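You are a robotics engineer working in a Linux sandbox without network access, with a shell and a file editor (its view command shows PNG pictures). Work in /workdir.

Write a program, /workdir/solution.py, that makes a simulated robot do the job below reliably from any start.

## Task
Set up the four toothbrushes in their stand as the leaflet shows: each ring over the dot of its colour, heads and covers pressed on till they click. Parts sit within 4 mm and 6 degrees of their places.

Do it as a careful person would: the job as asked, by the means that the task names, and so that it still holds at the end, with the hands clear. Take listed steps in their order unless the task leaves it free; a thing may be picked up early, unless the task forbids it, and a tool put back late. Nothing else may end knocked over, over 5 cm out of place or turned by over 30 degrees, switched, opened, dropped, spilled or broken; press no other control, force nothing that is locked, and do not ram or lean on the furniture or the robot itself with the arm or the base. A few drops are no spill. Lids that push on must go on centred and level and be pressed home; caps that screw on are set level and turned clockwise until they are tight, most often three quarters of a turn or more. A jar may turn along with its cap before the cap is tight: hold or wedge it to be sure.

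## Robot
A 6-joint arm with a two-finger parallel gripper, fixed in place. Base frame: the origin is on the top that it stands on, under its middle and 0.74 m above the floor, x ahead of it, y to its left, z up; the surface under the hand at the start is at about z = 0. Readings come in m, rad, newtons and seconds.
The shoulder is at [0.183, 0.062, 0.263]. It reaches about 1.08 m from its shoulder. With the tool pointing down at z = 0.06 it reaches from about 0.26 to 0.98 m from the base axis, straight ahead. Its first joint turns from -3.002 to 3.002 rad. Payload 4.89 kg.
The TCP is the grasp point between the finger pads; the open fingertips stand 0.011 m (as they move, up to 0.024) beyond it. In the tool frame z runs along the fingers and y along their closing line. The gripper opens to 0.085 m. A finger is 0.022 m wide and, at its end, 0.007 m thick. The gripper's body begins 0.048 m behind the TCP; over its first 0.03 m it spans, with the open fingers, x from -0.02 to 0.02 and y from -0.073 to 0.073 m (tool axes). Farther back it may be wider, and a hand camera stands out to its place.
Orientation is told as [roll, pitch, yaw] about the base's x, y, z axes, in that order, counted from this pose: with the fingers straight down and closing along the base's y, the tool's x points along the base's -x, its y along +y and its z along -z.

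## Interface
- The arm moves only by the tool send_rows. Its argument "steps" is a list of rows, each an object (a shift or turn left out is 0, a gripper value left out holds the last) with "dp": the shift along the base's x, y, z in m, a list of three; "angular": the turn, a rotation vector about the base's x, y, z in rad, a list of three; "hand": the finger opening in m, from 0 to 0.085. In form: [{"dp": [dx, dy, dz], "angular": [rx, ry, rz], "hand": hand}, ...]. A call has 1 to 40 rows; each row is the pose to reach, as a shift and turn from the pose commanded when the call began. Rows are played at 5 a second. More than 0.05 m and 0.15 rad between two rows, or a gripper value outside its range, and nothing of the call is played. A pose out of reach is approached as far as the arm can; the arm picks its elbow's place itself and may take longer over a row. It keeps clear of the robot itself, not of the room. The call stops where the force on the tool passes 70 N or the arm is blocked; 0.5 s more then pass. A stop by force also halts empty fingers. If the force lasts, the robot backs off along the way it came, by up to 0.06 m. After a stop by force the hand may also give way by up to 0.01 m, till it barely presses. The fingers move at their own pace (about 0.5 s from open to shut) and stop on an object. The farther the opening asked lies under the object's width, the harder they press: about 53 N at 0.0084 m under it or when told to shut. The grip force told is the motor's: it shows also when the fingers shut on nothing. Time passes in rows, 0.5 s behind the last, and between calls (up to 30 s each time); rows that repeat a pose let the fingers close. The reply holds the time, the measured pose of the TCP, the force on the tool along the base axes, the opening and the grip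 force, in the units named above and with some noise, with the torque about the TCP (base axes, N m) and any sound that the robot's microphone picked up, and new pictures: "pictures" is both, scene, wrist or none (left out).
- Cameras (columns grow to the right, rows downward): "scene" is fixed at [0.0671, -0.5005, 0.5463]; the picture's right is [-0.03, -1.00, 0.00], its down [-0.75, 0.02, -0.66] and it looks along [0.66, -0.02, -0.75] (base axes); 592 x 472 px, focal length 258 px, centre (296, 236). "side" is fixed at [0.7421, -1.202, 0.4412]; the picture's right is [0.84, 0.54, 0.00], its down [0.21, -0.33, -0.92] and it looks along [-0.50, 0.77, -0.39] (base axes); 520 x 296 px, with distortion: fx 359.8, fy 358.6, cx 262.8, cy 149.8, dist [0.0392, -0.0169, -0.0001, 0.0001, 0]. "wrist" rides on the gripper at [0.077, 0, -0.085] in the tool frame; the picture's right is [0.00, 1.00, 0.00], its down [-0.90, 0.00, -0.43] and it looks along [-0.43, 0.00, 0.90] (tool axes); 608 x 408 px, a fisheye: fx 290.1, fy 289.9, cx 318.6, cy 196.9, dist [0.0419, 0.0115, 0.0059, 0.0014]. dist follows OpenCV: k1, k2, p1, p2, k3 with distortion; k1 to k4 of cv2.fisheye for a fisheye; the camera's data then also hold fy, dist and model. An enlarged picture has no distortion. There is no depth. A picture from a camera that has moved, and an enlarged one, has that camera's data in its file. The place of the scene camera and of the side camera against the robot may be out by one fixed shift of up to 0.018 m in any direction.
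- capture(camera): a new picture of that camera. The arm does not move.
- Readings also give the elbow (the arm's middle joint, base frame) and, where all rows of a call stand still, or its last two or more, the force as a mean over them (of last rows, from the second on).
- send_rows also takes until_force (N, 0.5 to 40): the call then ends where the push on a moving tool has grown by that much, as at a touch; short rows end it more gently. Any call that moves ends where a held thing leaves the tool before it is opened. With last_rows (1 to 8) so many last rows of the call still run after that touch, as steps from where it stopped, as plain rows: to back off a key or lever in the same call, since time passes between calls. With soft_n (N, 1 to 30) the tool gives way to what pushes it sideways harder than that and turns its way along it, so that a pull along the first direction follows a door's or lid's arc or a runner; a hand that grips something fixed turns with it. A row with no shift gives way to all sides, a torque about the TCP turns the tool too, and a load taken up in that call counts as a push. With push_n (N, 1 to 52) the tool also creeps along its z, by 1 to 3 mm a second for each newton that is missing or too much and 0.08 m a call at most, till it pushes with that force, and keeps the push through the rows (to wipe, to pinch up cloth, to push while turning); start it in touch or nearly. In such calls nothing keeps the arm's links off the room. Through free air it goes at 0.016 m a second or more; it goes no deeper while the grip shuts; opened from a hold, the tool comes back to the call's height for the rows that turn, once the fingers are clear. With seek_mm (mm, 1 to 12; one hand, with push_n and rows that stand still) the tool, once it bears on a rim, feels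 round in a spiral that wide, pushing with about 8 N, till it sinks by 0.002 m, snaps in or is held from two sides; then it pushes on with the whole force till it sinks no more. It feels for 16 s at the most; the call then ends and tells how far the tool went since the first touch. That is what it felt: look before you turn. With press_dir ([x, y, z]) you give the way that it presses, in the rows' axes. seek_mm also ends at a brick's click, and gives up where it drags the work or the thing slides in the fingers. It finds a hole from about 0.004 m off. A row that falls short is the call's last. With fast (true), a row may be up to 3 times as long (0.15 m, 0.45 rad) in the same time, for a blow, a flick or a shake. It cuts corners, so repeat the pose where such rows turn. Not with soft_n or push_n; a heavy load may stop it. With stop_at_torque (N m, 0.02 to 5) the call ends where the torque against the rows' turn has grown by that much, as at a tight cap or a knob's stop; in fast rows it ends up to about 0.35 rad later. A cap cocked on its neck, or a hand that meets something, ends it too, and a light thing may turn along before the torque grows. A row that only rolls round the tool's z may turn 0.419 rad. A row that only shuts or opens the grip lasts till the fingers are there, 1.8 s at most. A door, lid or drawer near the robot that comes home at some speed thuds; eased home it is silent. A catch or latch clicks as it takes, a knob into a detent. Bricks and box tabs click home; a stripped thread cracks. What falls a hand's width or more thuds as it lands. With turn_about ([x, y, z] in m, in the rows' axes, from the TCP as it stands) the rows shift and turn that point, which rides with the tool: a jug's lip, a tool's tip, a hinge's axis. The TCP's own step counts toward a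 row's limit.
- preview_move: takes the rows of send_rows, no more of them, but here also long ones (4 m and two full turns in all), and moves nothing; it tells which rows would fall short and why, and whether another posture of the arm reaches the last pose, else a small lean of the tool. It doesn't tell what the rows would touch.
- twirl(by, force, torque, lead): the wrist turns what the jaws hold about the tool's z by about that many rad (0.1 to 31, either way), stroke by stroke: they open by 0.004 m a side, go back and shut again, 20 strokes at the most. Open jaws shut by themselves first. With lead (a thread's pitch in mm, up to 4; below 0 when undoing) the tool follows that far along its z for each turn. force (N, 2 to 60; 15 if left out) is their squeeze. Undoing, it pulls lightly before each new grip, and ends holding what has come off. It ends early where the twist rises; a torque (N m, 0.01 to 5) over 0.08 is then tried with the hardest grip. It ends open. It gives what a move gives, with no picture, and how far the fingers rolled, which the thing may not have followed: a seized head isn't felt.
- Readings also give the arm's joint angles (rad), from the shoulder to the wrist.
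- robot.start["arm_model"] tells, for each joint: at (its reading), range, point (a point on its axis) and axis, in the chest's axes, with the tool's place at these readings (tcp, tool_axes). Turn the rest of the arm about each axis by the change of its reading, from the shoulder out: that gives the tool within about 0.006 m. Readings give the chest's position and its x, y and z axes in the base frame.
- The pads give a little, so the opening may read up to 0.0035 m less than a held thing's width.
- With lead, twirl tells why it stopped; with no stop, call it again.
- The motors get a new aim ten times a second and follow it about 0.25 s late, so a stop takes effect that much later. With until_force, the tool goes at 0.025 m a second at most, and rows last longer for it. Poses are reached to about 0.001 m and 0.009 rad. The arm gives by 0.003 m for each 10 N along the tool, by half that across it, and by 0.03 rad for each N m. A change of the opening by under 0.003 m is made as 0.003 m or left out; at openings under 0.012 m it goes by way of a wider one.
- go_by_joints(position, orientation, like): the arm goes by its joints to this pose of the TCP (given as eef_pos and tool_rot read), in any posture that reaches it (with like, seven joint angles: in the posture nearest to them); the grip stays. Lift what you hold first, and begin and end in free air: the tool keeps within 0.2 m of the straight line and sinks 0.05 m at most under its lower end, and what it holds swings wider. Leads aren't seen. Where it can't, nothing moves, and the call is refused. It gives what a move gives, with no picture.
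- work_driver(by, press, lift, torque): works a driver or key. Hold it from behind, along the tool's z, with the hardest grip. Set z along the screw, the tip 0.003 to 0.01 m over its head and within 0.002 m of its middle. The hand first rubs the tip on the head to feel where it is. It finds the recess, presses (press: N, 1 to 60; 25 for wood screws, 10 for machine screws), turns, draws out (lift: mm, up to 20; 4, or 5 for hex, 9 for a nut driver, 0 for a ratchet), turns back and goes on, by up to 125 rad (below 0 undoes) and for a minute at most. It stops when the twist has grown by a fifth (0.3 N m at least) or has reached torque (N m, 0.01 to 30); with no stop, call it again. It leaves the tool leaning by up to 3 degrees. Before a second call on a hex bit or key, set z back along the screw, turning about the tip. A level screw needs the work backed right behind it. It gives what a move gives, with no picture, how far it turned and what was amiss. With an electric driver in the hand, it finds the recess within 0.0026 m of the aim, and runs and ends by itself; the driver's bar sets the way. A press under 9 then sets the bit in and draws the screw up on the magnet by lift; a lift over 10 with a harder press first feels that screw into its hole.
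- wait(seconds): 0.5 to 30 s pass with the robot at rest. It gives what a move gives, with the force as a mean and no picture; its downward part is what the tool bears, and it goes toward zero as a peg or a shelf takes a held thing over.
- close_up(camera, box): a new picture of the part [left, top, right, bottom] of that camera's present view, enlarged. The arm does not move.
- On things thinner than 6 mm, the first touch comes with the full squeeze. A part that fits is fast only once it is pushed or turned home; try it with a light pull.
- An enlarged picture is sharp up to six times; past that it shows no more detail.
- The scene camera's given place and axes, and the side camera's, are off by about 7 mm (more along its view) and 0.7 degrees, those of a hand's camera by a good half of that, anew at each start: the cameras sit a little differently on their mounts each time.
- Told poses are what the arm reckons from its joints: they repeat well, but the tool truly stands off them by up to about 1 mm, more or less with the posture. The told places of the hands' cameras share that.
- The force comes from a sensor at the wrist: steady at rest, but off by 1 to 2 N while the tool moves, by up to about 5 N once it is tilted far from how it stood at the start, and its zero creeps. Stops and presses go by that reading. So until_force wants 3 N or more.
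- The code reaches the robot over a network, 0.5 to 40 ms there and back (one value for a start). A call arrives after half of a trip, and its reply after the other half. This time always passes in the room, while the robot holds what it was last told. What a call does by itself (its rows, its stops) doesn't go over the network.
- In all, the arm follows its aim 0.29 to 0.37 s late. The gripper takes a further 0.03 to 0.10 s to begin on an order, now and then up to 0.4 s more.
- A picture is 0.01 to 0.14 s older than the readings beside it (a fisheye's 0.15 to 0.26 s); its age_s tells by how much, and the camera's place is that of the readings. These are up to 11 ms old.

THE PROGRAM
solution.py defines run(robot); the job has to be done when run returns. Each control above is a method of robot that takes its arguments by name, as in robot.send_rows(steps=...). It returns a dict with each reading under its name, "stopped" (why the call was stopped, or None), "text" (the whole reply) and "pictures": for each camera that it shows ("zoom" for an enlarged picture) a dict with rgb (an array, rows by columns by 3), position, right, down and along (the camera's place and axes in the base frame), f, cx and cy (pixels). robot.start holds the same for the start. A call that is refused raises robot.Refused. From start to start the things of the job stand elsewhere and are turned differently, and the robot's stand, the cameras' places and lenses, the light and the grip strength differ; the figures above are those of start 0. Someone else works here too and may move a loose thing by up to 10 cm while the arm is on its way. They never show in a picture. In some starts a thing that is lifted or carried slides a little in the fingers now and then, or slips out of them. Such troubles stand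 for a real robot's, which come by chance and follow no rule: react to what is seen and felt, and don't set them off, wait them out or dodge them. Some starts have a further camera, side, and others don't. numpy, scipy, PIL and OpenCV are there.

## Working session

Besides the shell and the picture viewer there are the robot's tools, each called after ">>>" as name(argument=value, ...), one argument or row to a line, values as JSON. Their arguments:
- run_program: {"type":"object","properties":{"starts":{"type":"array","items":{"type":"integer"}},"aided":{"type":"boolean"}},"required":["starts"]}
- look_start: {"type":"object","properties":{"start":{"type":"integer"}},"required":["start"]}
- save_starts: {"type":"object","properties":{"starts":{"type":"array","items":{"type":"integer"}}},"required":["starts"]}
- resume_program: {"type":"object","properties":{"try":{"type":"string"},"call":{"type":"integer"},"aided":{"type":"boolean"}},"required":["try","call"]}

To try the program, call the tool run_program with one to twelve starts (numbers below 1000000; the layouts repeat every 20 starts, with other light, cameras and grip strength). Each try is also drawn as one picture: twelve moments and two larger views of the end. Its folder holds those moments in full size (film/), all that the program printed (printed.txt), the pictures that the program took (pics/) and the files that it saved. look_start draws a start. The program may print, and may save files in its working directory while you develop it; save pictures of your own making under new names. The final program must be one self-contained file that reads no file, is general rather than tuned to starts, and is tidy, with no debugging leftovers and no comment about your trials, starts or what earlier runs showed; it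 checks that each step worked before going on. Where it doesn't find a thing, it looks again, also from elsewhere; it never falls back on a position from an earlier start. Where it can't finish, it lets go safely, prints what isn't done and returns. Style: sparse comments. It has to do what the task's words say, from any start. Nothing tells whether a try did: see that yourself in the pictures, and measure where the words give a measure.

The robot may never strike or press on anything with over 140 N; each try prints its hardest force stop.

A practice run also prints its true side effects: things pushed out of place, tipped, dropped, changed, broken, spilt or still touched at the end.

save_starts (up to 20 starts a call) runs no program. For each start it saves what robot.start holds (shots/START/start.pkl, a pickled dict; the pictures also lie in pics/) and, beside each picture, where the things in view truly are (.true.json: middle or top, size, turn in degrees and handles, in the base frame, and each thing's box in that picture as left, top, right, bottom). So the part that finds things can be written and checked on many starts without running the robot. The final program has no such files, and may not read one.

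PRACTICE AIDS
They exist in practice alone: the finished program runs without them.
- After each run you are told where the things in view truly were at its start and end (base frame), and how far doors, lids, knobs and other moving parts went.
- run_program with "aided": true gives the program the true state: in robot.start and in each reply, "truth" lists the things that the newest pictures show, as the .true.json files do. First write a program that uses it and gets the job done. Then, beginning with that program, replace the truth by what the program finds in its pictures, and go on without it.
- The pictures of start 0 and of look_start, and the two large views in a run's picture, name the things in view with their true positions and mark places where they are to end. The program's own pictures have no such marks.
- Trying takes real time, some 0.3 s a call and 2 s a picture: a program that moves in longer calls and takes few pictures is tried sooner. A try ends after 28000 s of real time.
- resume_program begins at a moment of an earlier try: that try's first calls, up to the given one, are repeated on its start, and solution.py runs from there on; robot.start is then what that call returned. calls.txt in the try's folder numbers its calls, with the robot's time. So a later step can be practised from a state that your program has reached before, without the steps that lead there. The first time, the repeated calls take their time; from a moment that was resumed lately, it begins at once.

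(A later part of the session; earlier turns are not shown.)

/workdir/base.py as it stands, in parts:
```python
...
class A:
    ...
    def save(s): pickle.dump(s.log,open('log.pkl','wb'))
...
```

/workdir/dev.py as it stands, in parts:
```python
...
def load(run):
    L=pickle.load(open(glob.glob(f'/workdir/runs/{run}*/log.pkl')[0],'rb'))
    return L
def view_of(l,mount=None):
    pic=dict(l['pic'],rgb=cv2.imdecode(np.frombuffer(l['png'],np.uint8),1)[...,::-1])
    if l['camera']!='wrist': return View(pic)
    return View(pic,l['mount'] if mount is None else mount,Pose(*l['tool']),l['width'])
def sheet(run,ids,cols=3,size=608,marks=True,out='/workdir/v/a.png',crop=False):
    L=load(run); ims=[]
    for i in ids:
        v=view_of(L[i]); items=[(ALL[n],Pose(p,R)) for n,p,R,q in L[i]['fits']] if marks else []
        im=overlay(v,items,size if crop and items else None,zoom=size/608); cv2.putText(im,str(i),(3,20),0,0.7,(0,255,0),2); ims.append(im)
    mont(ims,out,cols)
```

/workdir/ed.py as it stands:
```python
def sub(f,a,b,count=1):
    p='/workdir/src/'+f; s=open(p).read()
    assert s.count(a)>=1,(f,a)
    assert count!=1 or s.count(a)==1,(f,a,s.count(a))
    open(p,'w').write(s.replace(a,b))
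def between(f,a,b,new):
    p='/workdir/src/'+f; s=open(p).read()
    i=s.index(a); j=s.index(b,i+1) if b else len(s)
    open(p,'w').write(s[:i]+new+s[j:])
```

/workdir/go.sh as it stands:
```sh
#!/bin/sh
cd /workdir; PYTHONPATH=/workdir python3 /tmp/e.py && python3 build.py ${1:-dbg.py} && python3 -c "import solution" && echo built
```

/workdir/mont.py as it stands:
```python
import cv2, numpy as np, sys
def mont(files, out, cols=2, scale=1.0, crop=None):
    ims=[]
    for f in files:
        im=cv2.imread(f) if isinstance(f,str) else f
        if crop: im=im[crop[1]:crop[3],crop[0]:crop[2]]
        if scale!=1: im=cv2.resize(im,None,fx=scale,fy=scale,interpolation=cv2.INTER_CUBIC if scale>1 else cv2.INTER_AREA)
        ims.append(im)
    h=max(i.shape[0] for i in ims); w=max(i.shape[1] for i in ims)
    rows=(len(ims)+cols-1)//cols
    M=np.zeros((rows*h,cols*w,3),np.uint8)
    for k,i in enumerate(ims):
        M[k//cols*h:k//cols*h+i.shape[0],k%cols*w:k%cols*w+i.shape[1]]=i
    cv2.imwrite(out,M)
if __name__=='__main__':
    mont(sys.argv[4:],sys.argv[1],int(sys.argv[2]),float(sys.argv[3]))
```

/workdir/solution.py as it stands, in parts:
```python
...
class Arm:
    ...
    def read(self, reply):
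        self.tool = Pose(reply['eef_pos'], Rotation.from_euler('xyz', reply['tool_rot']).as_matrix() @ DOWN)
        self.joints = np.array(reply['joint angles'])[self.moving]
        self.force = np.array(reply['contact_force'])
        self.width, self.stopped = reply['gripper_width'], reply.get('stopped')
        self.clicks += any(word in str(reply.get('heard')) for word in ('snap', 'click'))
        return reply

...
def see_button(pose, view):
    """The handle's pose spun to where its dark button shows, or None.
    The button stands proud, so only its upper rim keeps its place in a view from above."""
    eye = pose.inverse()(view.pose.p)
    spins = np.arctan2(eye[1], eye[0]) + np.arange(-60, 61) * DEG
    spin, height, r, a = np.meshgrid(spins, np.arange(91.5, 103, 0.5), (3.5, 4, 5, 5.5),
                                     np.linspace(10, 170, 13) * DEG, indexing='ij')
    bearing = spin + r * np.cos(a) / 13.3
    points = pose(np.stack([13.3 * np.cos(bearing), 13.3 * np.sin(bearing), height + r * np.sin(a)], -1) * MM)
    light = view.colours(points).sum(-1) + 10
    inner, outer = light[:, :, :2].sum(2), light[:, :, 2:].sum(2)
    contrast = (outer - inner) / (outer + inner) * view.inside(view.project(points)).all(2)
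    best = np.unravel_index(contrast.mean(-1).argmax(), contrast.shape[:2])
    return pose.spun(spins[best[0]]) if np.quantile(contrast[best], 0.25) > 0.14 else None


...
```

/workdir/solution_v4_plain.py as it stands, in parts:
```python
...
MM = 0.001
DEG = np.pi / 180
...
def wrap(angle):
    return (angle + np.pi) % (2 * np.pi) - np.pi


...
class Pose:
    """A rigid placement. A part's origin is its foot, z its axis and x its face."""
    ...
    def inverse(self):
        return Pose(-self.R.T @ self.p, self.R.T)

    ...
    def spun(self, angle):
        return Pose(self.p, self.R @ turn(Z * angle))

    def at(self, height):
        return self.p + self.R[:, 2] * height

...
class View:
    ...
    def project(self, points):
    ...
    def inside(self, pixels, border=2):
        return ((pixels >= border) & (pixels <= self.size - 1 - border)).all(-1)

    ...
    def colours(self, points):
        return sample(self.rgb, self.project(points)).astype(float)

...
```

```bash
cd /workdir && cat > /tmp/m.py <<'E'
import glob,cv2,numpy as np
rows=[]
for s in range(200,212):
    fs=sorted(glob.glob(f'/workdir/runs/043_start{s}/pics/*.png'))
    im=cv2.imread(fs[-1]); h,w=im.shape[:2]
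    im=cv2.resize(im[10:260,150:490],None,fx=1.35,fy=1.35,interpolation=cv2.INTER_CUBIC)
    cv2.putText(im,str(s),(3,20),0,0.7,(0,255,0),2); rows.append(im)
cv2.imwrite('/workdir/v/a.png',np.vstack([np.hstack(rows[i:i+4]) for i in range(0,12,4)]))
E
python3 /tmp/m.py; cat dbg.py | head -120
```

```text
# ---- development wrapper: records calls, pictures and fits
import pickle as _pk, time as _tm, traceback as _tb
np.set_printoptions(precision=1,suppress=True,linewidth=220)
_L=[]; _S=dict(truth=None,t=0,n=0,job=None,depth=0,cpu=_tm.process_time())
_F=open('trace.txt','w')
def _say(*a): print('%3d'%_S['n'],' '*_S['depth'],*a,file=_F); _F.flush()
def _show(p): return '%s yaw %.1f tilt %.1f'%(p.p*1000,p.yaw/DEG,p.tilt/DEG) if p else None
_K={}
def _watch(T,at=None):
    j=_S['job']
    for t in T:
        c=np.array(t['centre']); known=_K.setdefault(t['name'],[])
        if j and j.held and j.held.name in t['name'] and at is not None and np.linalg.norm(c-at)<np.linalg.norm(j.in_hand.at(j.held.shape.length/2))+0.01: continue
        if not any(np.linalg.norm(c-k)<0.004 for k in known):
            known.append(c)
            if _S['n']>0 and not (j and j.stand and c[2]>0.07 and np.linalg.norm((j.stand(HOLES)-c)[:,:2],axis=1).min()<0.005 and t['tilt']<5): _say('NEW',t['name'],c*1000,t['yaw'],t['tilt'])
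class _Robot:
    def __init__(s,r): s.Refused=r.Refused; s.r=r; s.start=r.start; _S['truth']=r.start.get('truth'); _watch(_S['truth'] or [])
    def __getattr__(s,n):
        def f(**k):
            r=getattr(s.r,n)(**k); _S['n']+=1
            if r.get('truth'): _S['truth']=r['truth']; _watch(r['truth'],np.array(r.get('eef_pos') or (_S['job'].arm.tool.p if _S['job'] else [0,0,0])))
            if n=='send_rows':
                _say('.',len(k['steps']),'rows',np.array(r['eef_pos'])*1000,'F',np.array(r['contact_force']),'w %.1f'%(r['gripper_width']*1000),r.get('heard') or '',(r['stopped'] or '')[:70])
            if n in('capture','close_up'):
                pic=list(r['pictures'].values())[0]; j=_S['job']
                _L.append(dict(pic={a:b for a,b in pic.items() if a!='rgb'},png=cv2.imencode('.jpg',pic['rgb'][...,::-1],[1,97,cv2.IMWRITE_JPEG_SAMPLING_FACTOR,cv2.IMWRITE_JPEG_SAMPLING_FACTOR_444])[1].tobytes(),n=_S['n'],truth=_S['truth'],camera=k['camera'],fits=[],mount=j.arm.mount,tool=(j.arm.tool.p,j.arm.tool.R),width=j.arm.width,held=j.held and (j.held.name,j.in_hand.p.copy(),j.in_hand.R)))
                _say('picture',len(_L)-1)
            return r
        return f
_refine=refine
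def refine(shape,pose,views,spread,*a,**k):
    out=_refine(shape,pose,views,spread,*a,**k)
    name=next(n for n,s in {**SHAPES,'stand':STAND,'tray':TRAY,'stem':STEM}.items() if s is shape)
    mid=out[0].at(shape.length/2); T=[t for t in _S['truth'] or [] if name.replace('stem','head') in t['name']]; extra=''
    if T:
        t=min(T,key=lambda t:np.linalg.norm(t['centre']-mid)); extra='| err %s yaw %.1f (tilt %s)'%((mid-t['centre'])*1000,wrap(out[0].yaw+np.pi/2-t['yaw']*DEG)/DEG,t['tilt'])
    _say('fit',name,_show(out[0]),'share %.2f'%out[1],extra)
    if _L: _L[-1]['fits'].append((name,out[0].p,out[0].R,out[1]))
    return out
_calibrate=calibrate
def calibrate(*a):
    out=_calibrate(*a); _say('mount',out[0][:3]/DEG,out[0][3:]*1000,_show(out[1])); return out
def _brief(x):
    if isinstance(x,Part): return (x.colour or '')+x.name
    if isinstance(x,Pose): return _show(x)
    if isinstance(x,View): return ''
    if isinstance(x,list): return [_brief(y) for y in x]
    if isinstance(x,float): return '%.4f'%x
    if isinstance(x,np.ndarray): return x*1000
    return x
def _trace(name):
    f=getattr(Job,name)
    def g(s,*a,**k):
        _S['job']=s; _say('>',name,*[_brief(x) for x in a if not isinstance(x,Pose)]); _S['depth']+=1
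        try:
            out=f(s,*a,**k)
            if name=='plan_grip': _say('= grip',out.p*1000,tool_angles(out.R)/DEG)
            elif out is not None: _say('=',_brief(out))
            return out
        except Trouble as e:
            _say('!',repr(e)); raise
        finally: _S['depth']-=1
    setattr(Job,name,g)
for _n,_f in [*vars(Scout).items(),*vars(Job).items()]:
    if callable(_f) and _n not in ('has_colour','hull','bodies','is_taken','can_stand_up','is_over','is_open','open_spots','build','report','find_face','is_on','do_step','misturns','links_clear','parking','hover','sits_right','go_up','loose_things','__init__','blocks','others','route','travel','viewpoint','look_at','overview','guesses','fence','furnish','floor','home','room','rise','member','height','fixed_views','best_spin','choose') and not _n.startswith('_'): _trace(_n)
_run=run
def run(robot):
    t=_tm.time()
    try: _run(_Robot(robot))
    except Exception: print(_tb.format_exc()[-200:]); _say(_tb.format_exc())
    finally:
        _pk.dump(_L,open('log.pkl','wb')); print('real %.0f s, cpu %.0f s, pictures %d'%(_tm.time()-t,_tm.process_time()-_S['cpu'],len(_L)))
_see_button=see_button
def see_button(pose,view):
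    out=_see_button(pose,view); T=[t for t in _S['truth'] or [] if 'handle' in t['name']]
    t=T and min(T,key=lambda t:np.linalg.norm(t['centre']-pose.at(0.0735)))
    _say('button',out and '%.1f'%(out.yaw/DEG),'err %.1f'%(wrap(out.yaw+np.pi/2-t['yaw']*DEG)/DEG) if out and t else ''); return out
```

View /workdir/v/a.png

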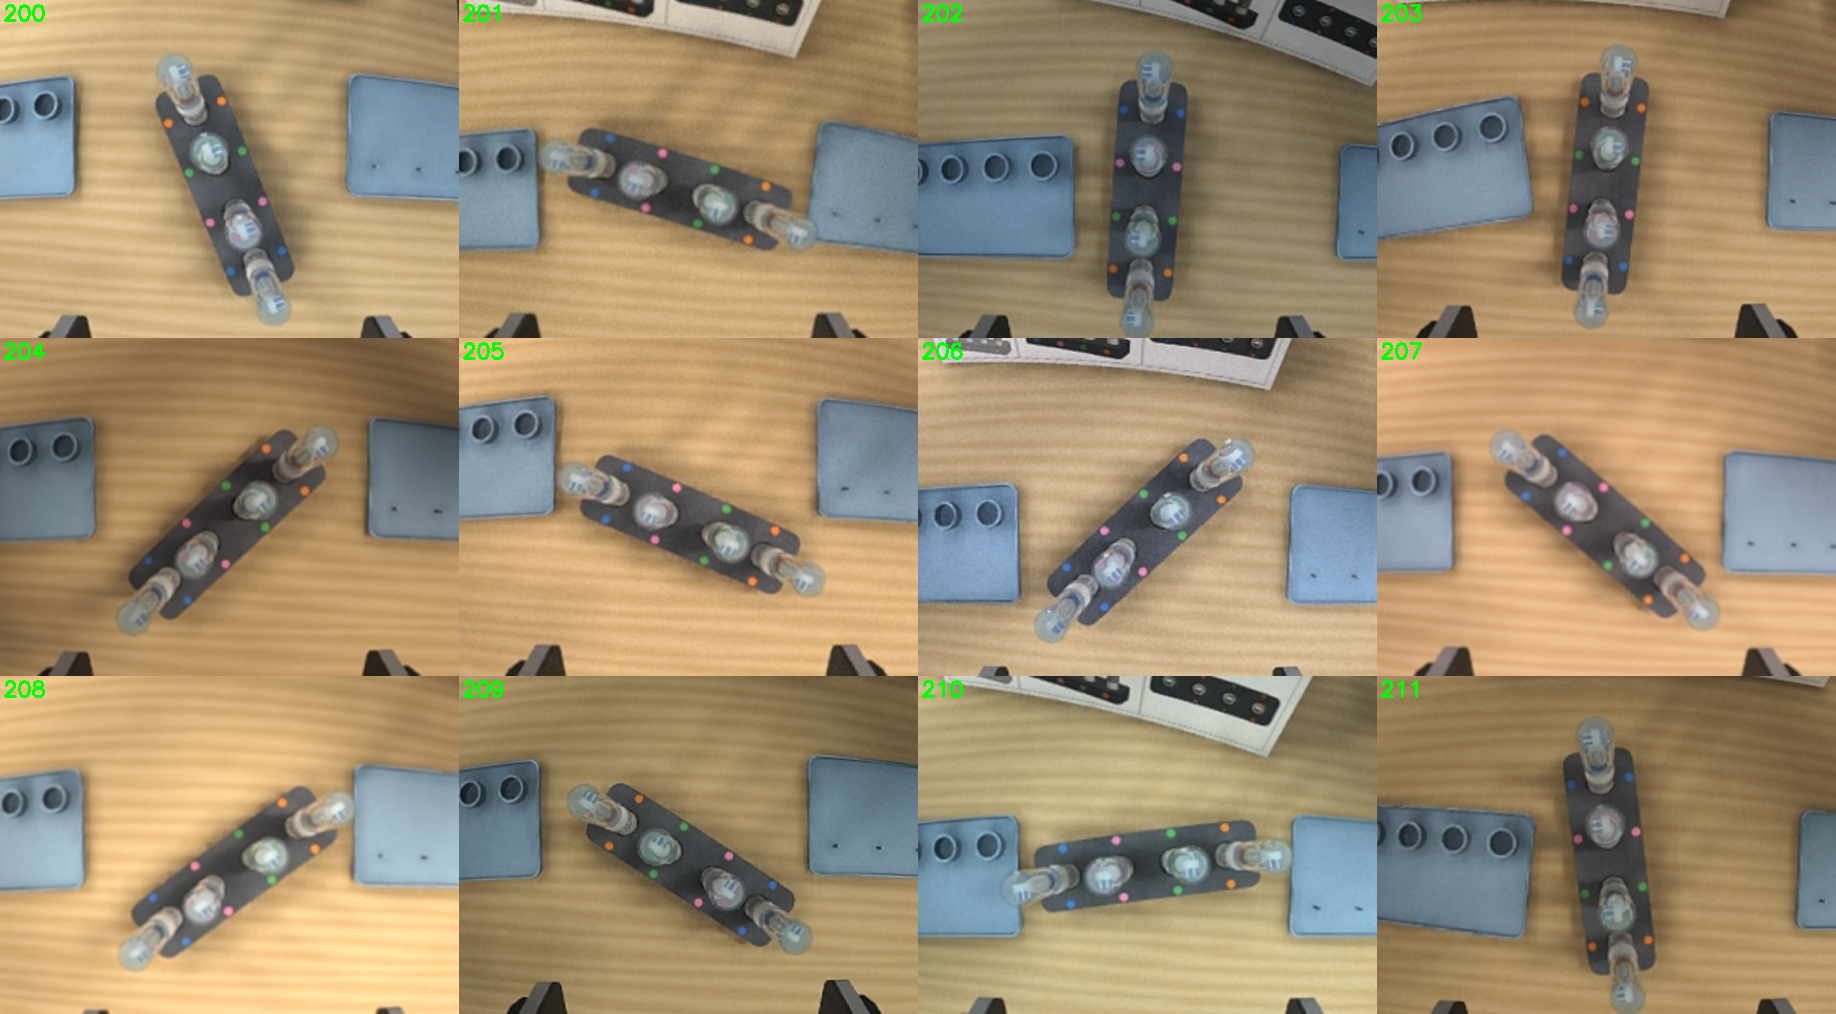

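```bash
cd /workdir && for s in 200 201 202 203 204 205 206 207 208 209 210 211; do echo "$s captures $(grep -c capture runs/043_start$s/calls.txt) closeups $(grep -c close_up runs/043_start$s/calls.txt) previews $(grep -c preview runs/043_start$s/calls.txt) rows $(grep -c send_rows runs/043_start$s/calls.txt) other $(grep -v -c -E 'capture|close_up|preview|send_rows' runs/043_start$s/calls.txt)"; done; cat be.py; cat bt5.py; cat > /tmp/m.py <<'E'
import sys; sys.path.insert(0,'/workdir')
from dev import *
ims=[]
for run,i in (('030_start38',80),('034_start51',81),('042_start58',38),('042_start58',84),('042_start58',91),('042_start58',92)):
    L=load(run); v=view_of(L[i]); im=v.rgb[...,::-1].copy(); cv2.putText(im,f'{run} {i}',(3,20),0,0.7,(0,255,0),2); ims.append(im)
mont(ims,'/workdir/v/a.png',3)
E
python3 /tmp/m.py
```

```text
200 captures 4 closeups 82 previews 6 rows 271 other 0
201 captures 7 closeups 87 previews 5 rows 293 other 0
202 captures 4 closeups 86 previews 2 rows 290 other 0
203 captures 4 closeups 81 previews 2 rows 259 other 0
204 captures 4 closeups 84 previews 2 rows 267 other 0
205 captures 7 closeups 87 previews 1 rows 301 other 0
206 captures 4 closeups 85 previews 1 rows 265 other 0
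207 captures 7 closeups 92 previews 9 rows 304 other 0
208 captures 7 closeups 87 previews 2 rows 293 other 0
209 captures 4 closeups 82 previews 4 rows 267 other 0
210 captures 4 closeups 82 previews 2 rows 264 other 0
211 captures 4 closeups 83 previews 11 rows 285 other 0
import re,glob,sys,numpy as np
rows=[]
for d in sorted(sum((glob.glob('/workdir/runs/%s_start*'%r) for r in sys.argv[1:]),[])):
    stack={}; pic=None; cur=''
    for l in open(d+'/trace.txt'):
        body=l[4:]; depth=len(body)-len(body.lstrip()); t=body.strip()
        if t.startswith('> '):
            stack={k:v for k,v in stack.items() if k<depth}; stack[depth]=t.split()[1]+('*' if t.split()[1]=='check_handle' and len(t.split())>3 else '')
        if t.startswith('picture'): pic=int(t.split()[1])
        m=re.match(r'button (\S+) err (\S+)',t)
        if m:
            ctx=[v for k,v in sorted(stack.items()) if k<depth]
            key=next((c for c in ('check_handle*','check_handle','face','carry','pick') if c in ctx),'after')
            rows.append((key,float(m[2]),d.split('/')[-1],pic))
for key in sorted({r[0] for r in rows}):
    e=np.array([r[1] for r in rows if r[0]==key]); print(key,len(e),'mean %.2f rms %.2f max %.1f'%(e.mean(),np.sqrt((e**2).mean()),np.abs(e).max()))
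print([r for r in rows if abs(r[1])>2.4])
from dev import *
E=[];n=0
for d in sorted(glob.glob('/workdir/runs/03[01]_start*')):
    for i,l in enumerate(pickle.load(open(d+'/log.pkl','rb'))):
        F=[f for f in l['fits'] if f[0]=='handle' and f[3]>0.34]
        if not F or not l['truth'] or l['camera']!='wrist': continue
        _,p,R,q=max(F,key=lambda f:f[3]); pose=Pose(p,R); T=[t for t in l['truth'] if 'handle' in t['name']]
        if pose.tilt>0.3 or not T: continue
        t=min(T,key=lambda t:np.linalg.norm(t['centre']-pose.at(0.0735)))
        if np.linalg.norm(t['centre']-pose.at(0.0735))>0.004: continue
        o=see_button(pose,view_of(l)); n+=1
        if o:
            E.append(wrap(o.yaw+np.pi/2-t["yaw"]*DEG)/DEG)
            if abs(E[-1])>3.5: print(d[-11:],i,l["held"] and l["held"][0],round(E[-1]),end="; ")
E=np.array(E); print(n,len(E),E.mean(),E.std(),np.sort(np.abs(E))[-8:])
```

View /workdir/v/a.png

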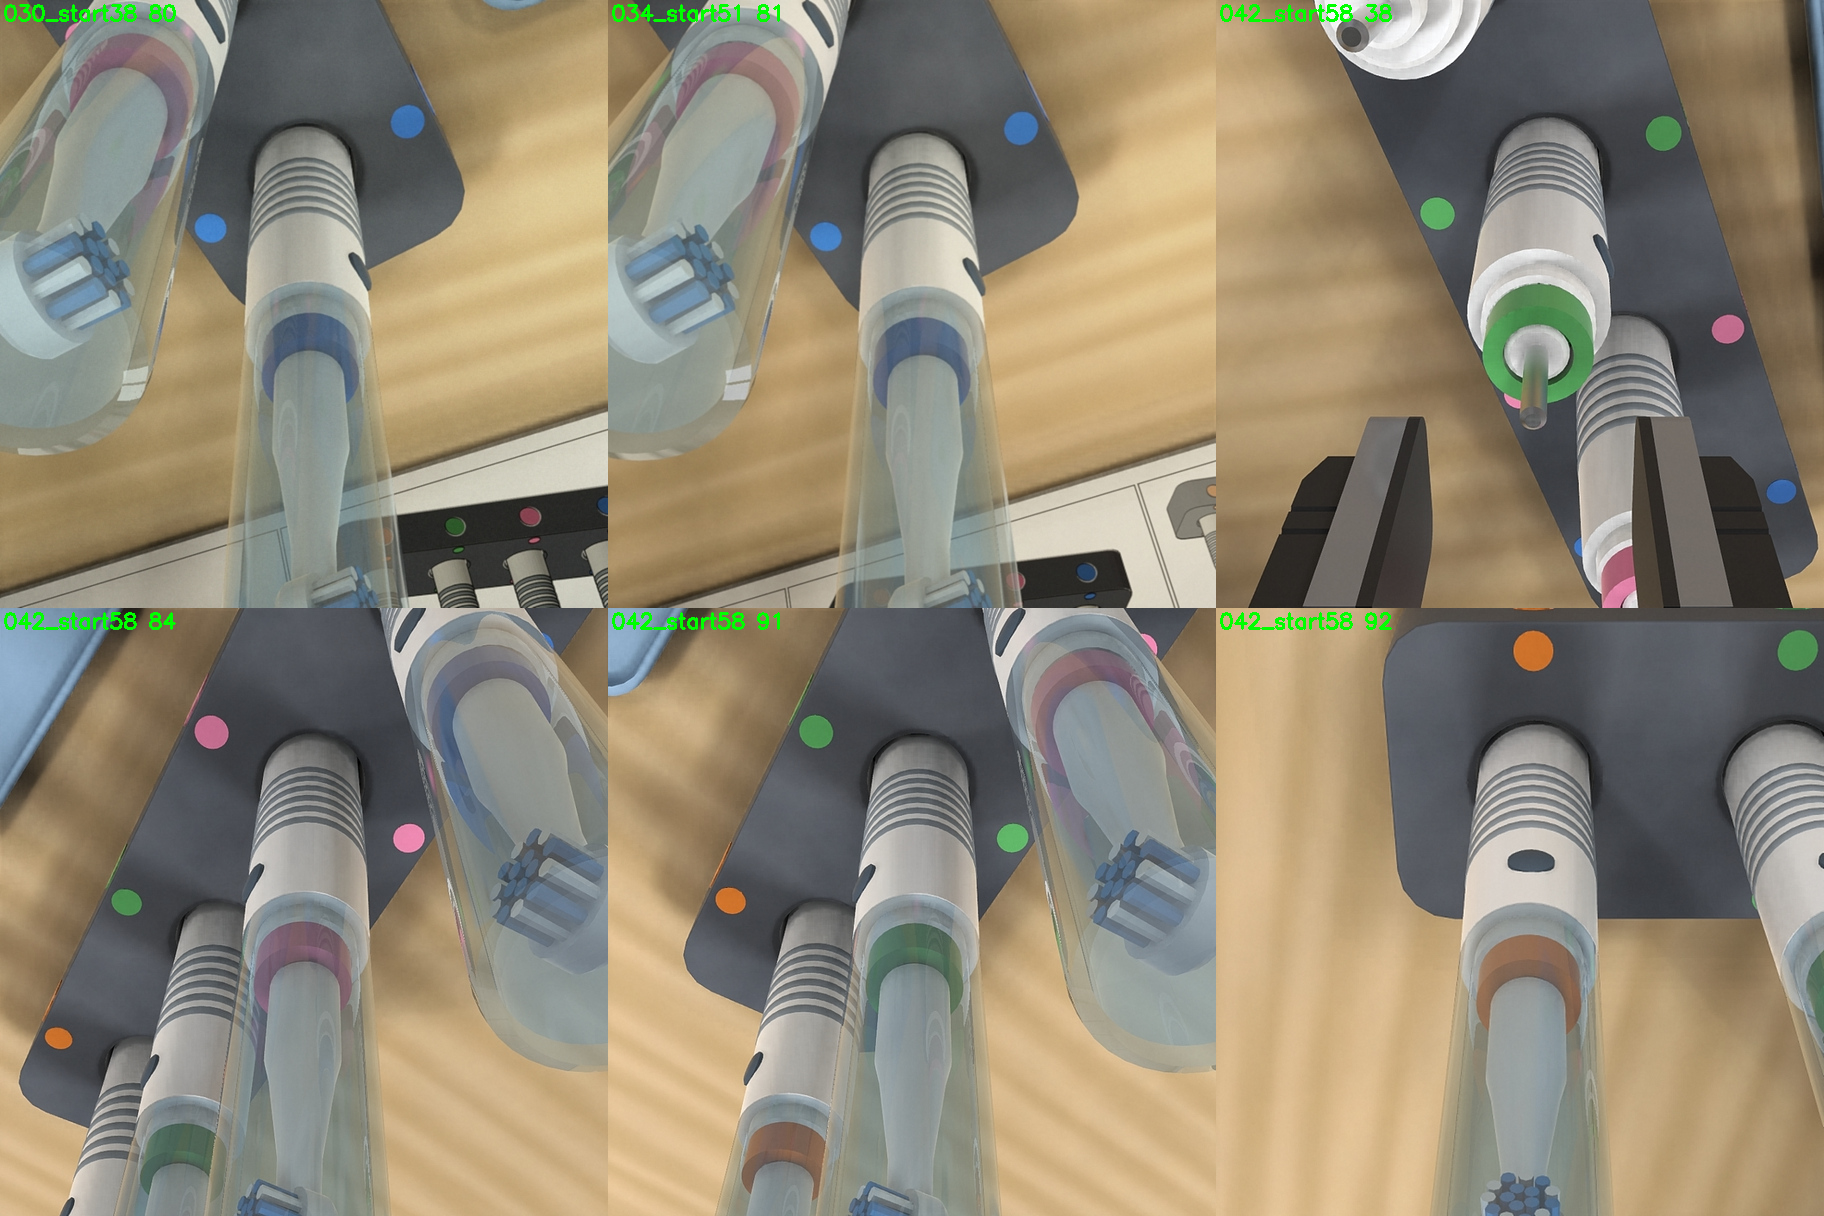

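```bash
cd /workdir && cat > bt6.py <<'E'
from dev import *
import inspect
def sb(pose, view, R=60):
    eye = pose.inverse()(view.pose.p)
    spins = np.arctan2(eye[1], eye[0]) + np.arange(-R, R+1) * DEG
    spin, height, r, a = np.meshgrid(spins, np.arange(91.5, 103, 0.5), (3.5, 4, 5, 5.5),
                                     np.linspace(10, 170, 13) * DEG, indexing='ij')
    bearing = spin + r * np.cos(a) / 13.3
    points = pose(np.stack([13.3 * np.cos(bearing), 13.3 * np.sin(bearing), height + r * np.sin(a)], -1) * MM)
    light = view.colours(points).sum(-1) + 10
    inner, outer = light[:, :, :2].sum(2), light[:, :, 2:].sum(2)
    contrast = (outer - inner) / (outer + inner) * view.inside(view.project(points)).all(2)
    best = np.unravel_index(contrast.mean(-1).argmax(), contrast.shape[:2])
    return pose.spun(spins[best[0]]), np.quantile(contrast[best], 0.25), best[0]-R
rows=[]
for d in sorted(glob.glob('/workdir/runs/03[04]_start*')+glob.glob('/workdir/runs/042_start*')):
    for i,l in enumerate(pickle.load(open(d+'/log.pkl','rb'))):
        F=[f for f in l['fits'] if f[0]=='handle' and f[3]>0.34]
        if not F or not l['truth'] or l['camera']!='wrist': continue
        _,p,R,q=max(F,key=lambda f:f[3]); pose=Pose(p,R); T=[t for t in l['truth'] if 'handle' in t['name']]
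        if pose.tilt>0.3 or not T: continue
        t=min(T,key=lambda t:np.linalg.norm(t['centre']-pose.at(0.0735)))
        if np.linalg.norm(t['centre']-pose.at(0.0735))>0.004: continue
        v=view_of(l); true=t['yaw']*DEG-np.pi/2
        e=v.pose.p-pose.p; ang=wrap(true-np.arctan2(e[1],e[0]))/DEG
        r=[ang]
        for R_ in (60,75):
            o,c,k=sb(pose,v,R_); r+=[wrap(o.yaw-true)/DEG,c,k]
        rows.append(r)
rows=np.array(rows); np.save('/tmp/bt6.npy',rows)
for lo,hi in ((0,15),(15,30),(30,45),(45,52),(52,56),(56,60),(60,64),(64,70),(70,80),(80,181)):
    m=(abs(rows[:,0])>=lo)&(abs(rows[:,0])<hi); s=f'{lo}-{hi} n={m.sum()}'
    for j in (1,4):
        ok=m&(rows[:,j+1]>0.14); e=rows[ok,j]*np.sign(rows[ok,0])
        s+=f' | seen {ok.sum()}'+(f' mean {e.mean():.2f} sd {e.std():.2f} max {abs(e).max():.1f} k {abs(rows[ok,j+2]).min():.0f}-{abs(rows[ok,j+2]).max():.0f}' if ok.any() else '')
    print(s)
E
python3 bt6.py; grep -n -A12 "check_handle" runs/042_start58/trace.txt | sed -n '/picture 84/,+3p' | head; grep -n -B8 "picture 84" runs/042_start58/trace.txt
```

```text
0-15 n=174 | seen 158 mean -0.00 sd 0.60 max 1.7 k 0-15 | seen 158 mean -0.00 sd 0.60 max 1.7 k 0-15
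15-30 n=284 | seen 270 mean -0.05 sd 0.75 max 2.1 k 16-32 | seen 270 mean -0.05 sd 0.75 max 2.1 k 16-32
30-45 n=515 | seen 474 mean -0.07 sd 0.68 max 2.8 k 28-46 | seen 474 mean -0.07 sd 0.68 max 2.8 k 28-46
45-52 n=170 | seen 150 mean 0.06 sd 0.68 max 2.5 k 44-52 | seen 150 mean 0.06 sd 0.68 max 2.5 k 44-52
52-56 n=7 | seen 7 mean -0.32 sd 0.50 max 1.3 k 52-54 | seen 7 mean -0.32 sd 0.50 max 1.3 k 52-54
56-60 n=16 | seen 16 mean -0.09 sd 0.45 max 1.2 k 57-60 | seen 16 mean -0.09 sd 0.45 max 1.2 k 57-60
60-64 n=15 | seen 15 mean -1.40 sd 0.86 max 3.3 k 59-60 | seen 15 mean -0.80 sd 0.54 max 1.5 k 59-62
64-70 n=12 | seen 2 mean -4.43 sd 0.29 max 4.7 k 60-60 | seen 9 mean -1.28 sd 0.56 max 2.1 k 64-68
70-80 n=14 | seen 0 | seen 5 mean -2.10 sd 0.56 max 3.0 k 69-72
80-181 n=13 | seen 0 | seen 0
1061-395     picture 84
1062-395     fit handle [ 306.4 -548.8    7.2] yaw -80.1 tilt 0.0 share 0.64 | err [ 0.3  0.3 -1.3] yaw -0.1 (tilt 0)
1063-395     button -84.1 err -4.1
1064-395     = True
1053-392   > install handle 0
1054-392   > install bluering 0
1055-392   > install head 0
1056-392   > install cover 0
1057-392   > check_handle 1 1.7203
1058-392    > locate handle 1.7203
1059-393     . 21 rows [ 284.2 -557.1  229.1] F [-1.3  1.  -1.7] w 85.1  
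1060-394     . 14 rows [ 298.8 -554.4  207.1] F [-0.8  0.6 -2.1] w 85.1  
1061:395     picture 84
```

```bash
cd /workdir; for s in 201 205 207 208; do echo "== $s"; grep -n capture runs/043_start$s/calls.txt | tr '\n' ';'; echo; ls runs/043_start$s/pics | grep png | tr '\n' ' ' | sed 's/_zoom.png//g; s/_wrist.png/W/g'; echo; done; cat runs/043_start201/pics/$(ls runs/043_start201/pics | grep json | sed -n 20p)
```

```text
== 201
2:2 5.5 s capture;15:15 36.6 s capture;18:18 42.0 s capture;64:64 125.5 s capture;66:66 128.9 s capture;68:68 133.8 s capture;392:392 626.2 s capture;
000_scene.png 000_side.png 000W 003W 005 008 010 013 015 019W 020 023W 024 026 029 032 040 045 048 051 059 065 068 071 081W 083W 086W 089 093 097 099 102 110 115 118 121 129 131 137 140 144 151 159 160 162 170 177 178 181 189 196 197 200 207 214 215 218 225 232 242 243 246 253 257 266 267 272 278 283 294 295 299 306 311 320 321 325 331 347 348 352 359 370 371 375 382 396 397 402 408 424 425 427 429 431 434 437W 
== 205
2:2 5.3 s capture;15:15 35.3 s capture;18:18 40.5 s capture;52:52 104.7 s capture;54:54 108.0 s capture;56:56 113.1 s capture;396:396 636.1 s capture;
000_scene.png 000_side.png 000W 003W 005 008 010 013 015 019W 020 023W 024 026 029 033 041 049 052 055 066W 069W 071W 075 079 082 085 087 090 098 103 106 109 117 125 128 131 139 143 147 149 157 166 167 169 177 186 187 190 198 205 206 209 216 223 224 227 233 238 249 250 254 260 265 275 276 279 286 292 302 303 307 313 318 329 330 332 338 352 353 356 362 377 378 381 388 402 403 408 414 429 430 432 434 436 438 441W 
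== 207
2:2 5.0 s capture;15:15 34.8 s capture;18:18 39.9 s capture;121:121 238.4 s capture;123:123 241.7 s capture;125:125 246.5 s capture;412:412 654.1 s capture;
000_scene.png 000_side.png 000W 002W 005 007 010 013 015 019W 020 023W 024 026 029 033 041 048 051 054 062 064 069 072 075 082 087 091 093 096 105 111 114 119 122 129 138 139 142 144 148W 150W 152W 154 157 160 163 172 181 182 186 193 201 202 204 212 220 221 225 231 236 246 247 250 254 258 261 267 275 284 285 288 295 302 311 312 316 322 329 339 340 342 348 361 362 365 371 383 384 387 394 408 409 421 428 442 443 447 450 452 454 457W 
== 208
2:2 4.2 s capture;15:15 34.2 s capture;18:18 39.5 s capture;35:35 76.5 s capture;37:37 79.8 s capture;39:39 84.7 s capture;389:389 595.0 s capture;
000_scene.png 000_side.png 000W 002W 005 007 010 013 015 019W 020 023W 024 027 029 033 045W 048W 050W 054 058 062 064 067 069 077 085 088 090 098 103 106 109 117 122 125 128 136 141 145 147 155 162 163 166 173 181 182 184 192 202 203 205 213 220 221 224 231 236 247 248 251 258 263 273 274 278 284 288 299 300 303 310 315 326 327 331 337 352 353 356 362 374 375 379 386 398 399 403 410 422 423 425 428 430 432 434W 
{"position": [0.2627, -0.7725, 0.274], "right": [0.5052, -0.863, 0.0031], "down": [-0.7811, -0.4556, 0.427], "along": [-0.3671, -0.2181, -0.9043], "f": 955.0, "cx": 331.7, "cy": 310.8, "age_s": 0.223}
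```

```bash
cd /workdir && cat > pv.py <<'E'
import sys,glob,cv2,numpy as np
rows=[]
for a in sys.argv[1:]:
    run,ids=a.split(':'); ims=[]
    for i in ids.split(','):
        f=glob.glob(f'/workdir/runs/{run}/pics/{int(i):03d}_*.png')[0]; im=cv2.resize(cv2.imread(f),(300,300),interpolation=cv2.INTER_AREA)
        cv2.putText(im,f'{run[-3:]} {i}',(3,18),0,0.6,(0,255,0),2); ims.append(im)
    rows.append(np.hstack(ims))
w=max(r.shape[1] for r in rows)
cv2.imwrite('/workdir/v/a.png',np.vstack([np.pad(r,((0,0),(0,w-r.shape[1]),(0,0))) for r in rows]))
E
python3 pv.py 043_start201:68,71,83,86,93,97 043_start205:52,55,69,75,82,85 043_start207:26,142,144,150,154,160 043_start208:29,33,48,54,62,64; sed -n 56,64p runs/043_start201/calls.txt; sed -n 44,52p runs/043_start205/calls.txt; sed -n 113,121p runs/043_start207/calls.txt; sed -n 26,35p runs/043_start208/calls.txt
```

```text
56 107.3 s close_up
57 108.4 s send_rows
58 112.5 s send_rows
59 114.7 s send_rows
60 116.1 s send_rows
61 117.6 s send_rows
62 118.8 s send_rows
63 125.5 s send_rows
64 125.5 s capture
44 86.3 s send_rows
45 90.2 s send_rows
46 91.7 s send_rows
47 93.2 s send_rows
48 94.7 s send_rows
49 95.8 s send_rows
50 101.7 s send_rows
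51 104.6 s send_rows
52 104.7 s capture
113 215.0 s close_up
114 215.2 s close_up
115 220.2 s send_rows
116 220.2 s close_up
117 229.1 s send_rows
118 229.1 s close_up
119 231.7 s send_rows
120 238.4 s send_rows
121 238.4 s capture
26 57.5 s close_up
27 58.5 s send_rows
28 62.5 s send_rows
29 64.6 s send_rows
30 66.3 s send_rows
31 67.5 s send_rows
32 68.6 s send_rows
33 73.7 s send_rows
34 76.5 s send_rows
35 76.5 s capture
```

View /workdir/v/a.png

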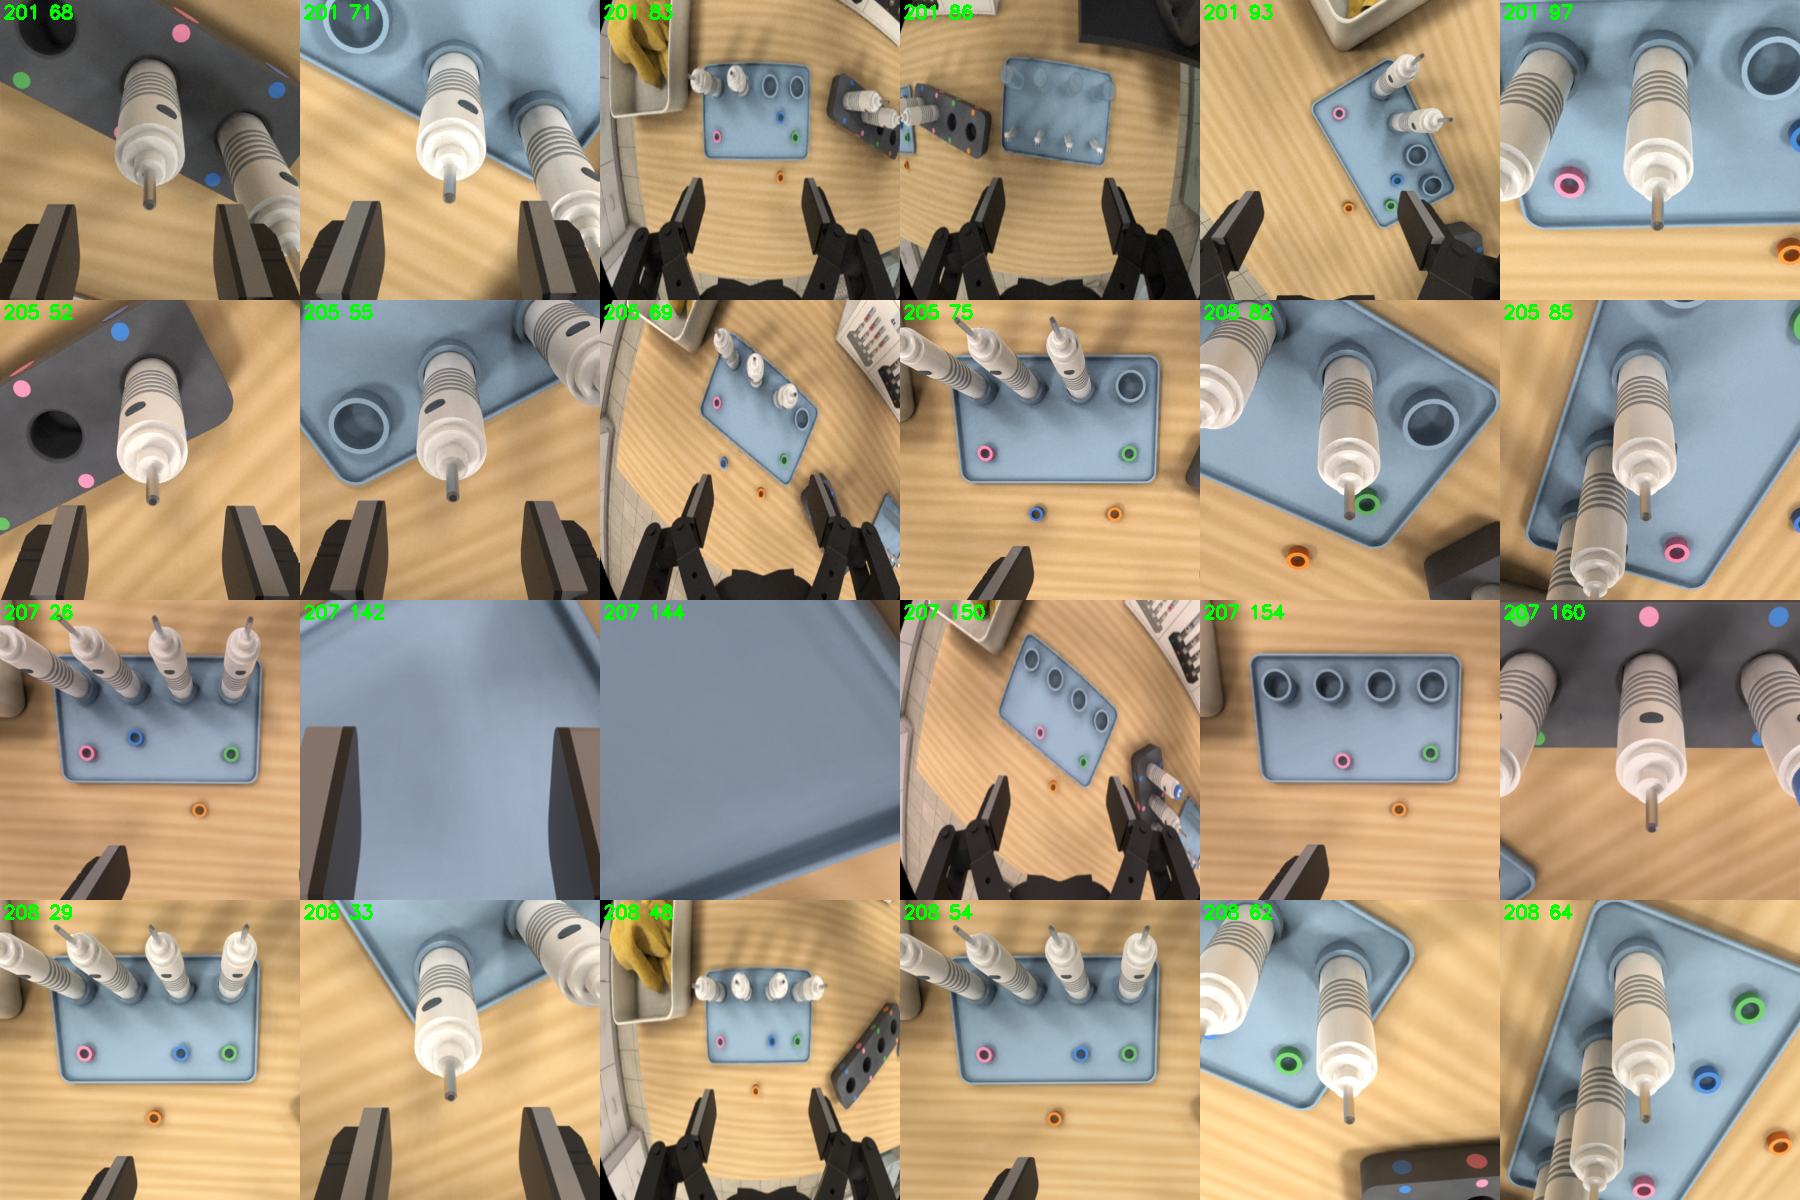

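```bash
cd /workdir && grep -ln "def see_button" src/*.py && cat > /tmp/e.py <<'E'
from ed import *
import glob,os
f=[os.path.basename(p) for p in glob.glob('/workdir/src/*.py') if 'def see_button' in open(p).read()][0]
sub(f,"""    eye = pose.inverse()(view.pose.p)
    spins = np.arctan2(eye[1], eye[0]) + np.arange(-60, 61) * DEG
""","""    eye, aside = pose.inverse()(view.pose.p), np.arange(-70, 71) * DEG
    spins = np.arctan2(eye[1], eye[0]) + aside
""")
sub(f,"""    return pose.spun(spins[best[0]]) if np.quantile(contrast[best], 0.25) > 0.14 else None
""","""    clear = np.quantile(contrast[best], 0.25) > 0.14 and abs(aside[best[0]]) < 66 * DEG
    return pose.spun(spins[best[0]]) if clear else None
""")
E
./go.sh dbg.py && grep -n -A16 "^def see_button" solution.py && python3 bt5.py
```

```text
src/g_find.py
built
757:def see_button(pose, view):
758-    """The handle's pose spun to where its dark button shows, or None.
759-    The button stands proud, so only its upper rim keeps its place in a view from above."""
760-    eye, aside = pose.inverse()(view.pose.p), np.arange(-70, 71) * DEG
761-    spins = np.arctan2(eye[1], eye[0]) + aside
762-    spin, height, r, a = np.meshgrid(spins, np.arange(91.5, 103, 0.5), (3.5, 4, 5, 5.5),
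763-                                     np.linspace(10, 170, 13) * DEG, indexing='ij')
764-    bearing = spin + r * np.cos(a) / 13.3
765-    points = pose(np.stack([13.3 * np.cos(bearing), 13.3 * np.sin(bearing), height + r * np.sin(a)], -1) * MM)
766-    light = view.colours(points).sum(-1) + 10
767-    inner, outer = light[:, :, :2].sum(2), light[:, :, 2:].sum(2)
768-    contrast = (outer - inner) / (outer + inner) * view.inside(view.project(points)).all(2)
769-    best = np.unravel_index(contrast.mean(-1).argmax(), contrast.shape[:2])
770-    clear = np.quantile(contrast[best], 0.25) > 0.14 and abs(aside[best[0]]) < 66 * DEG
771-    return pose.spun(spins[best[0]]) if clear else None
772-
773-
--
1963:def see_button(pose,view):
1964-    out=_see_button(pose,view); T=[t for t in _S['truth'] or [] if 'handle' in t['name']]
1965-    t=T and min(T,key=lambda t:np.linalg.norm(t['centre']-pose.at(0.0735)))
1966-    _say('button',out and '%.1f'%(out.yaw/DEG),'err %.1f'%(wrap(out.yaw+np.pi/2-t['yaw']*DEG)/DEG) if out and t else ''); return out
603 526 0.173748389264038 0.6661728584559521 [1.89 1.91 1.98 2.   2.05 2.1  2.2  3.37]
```

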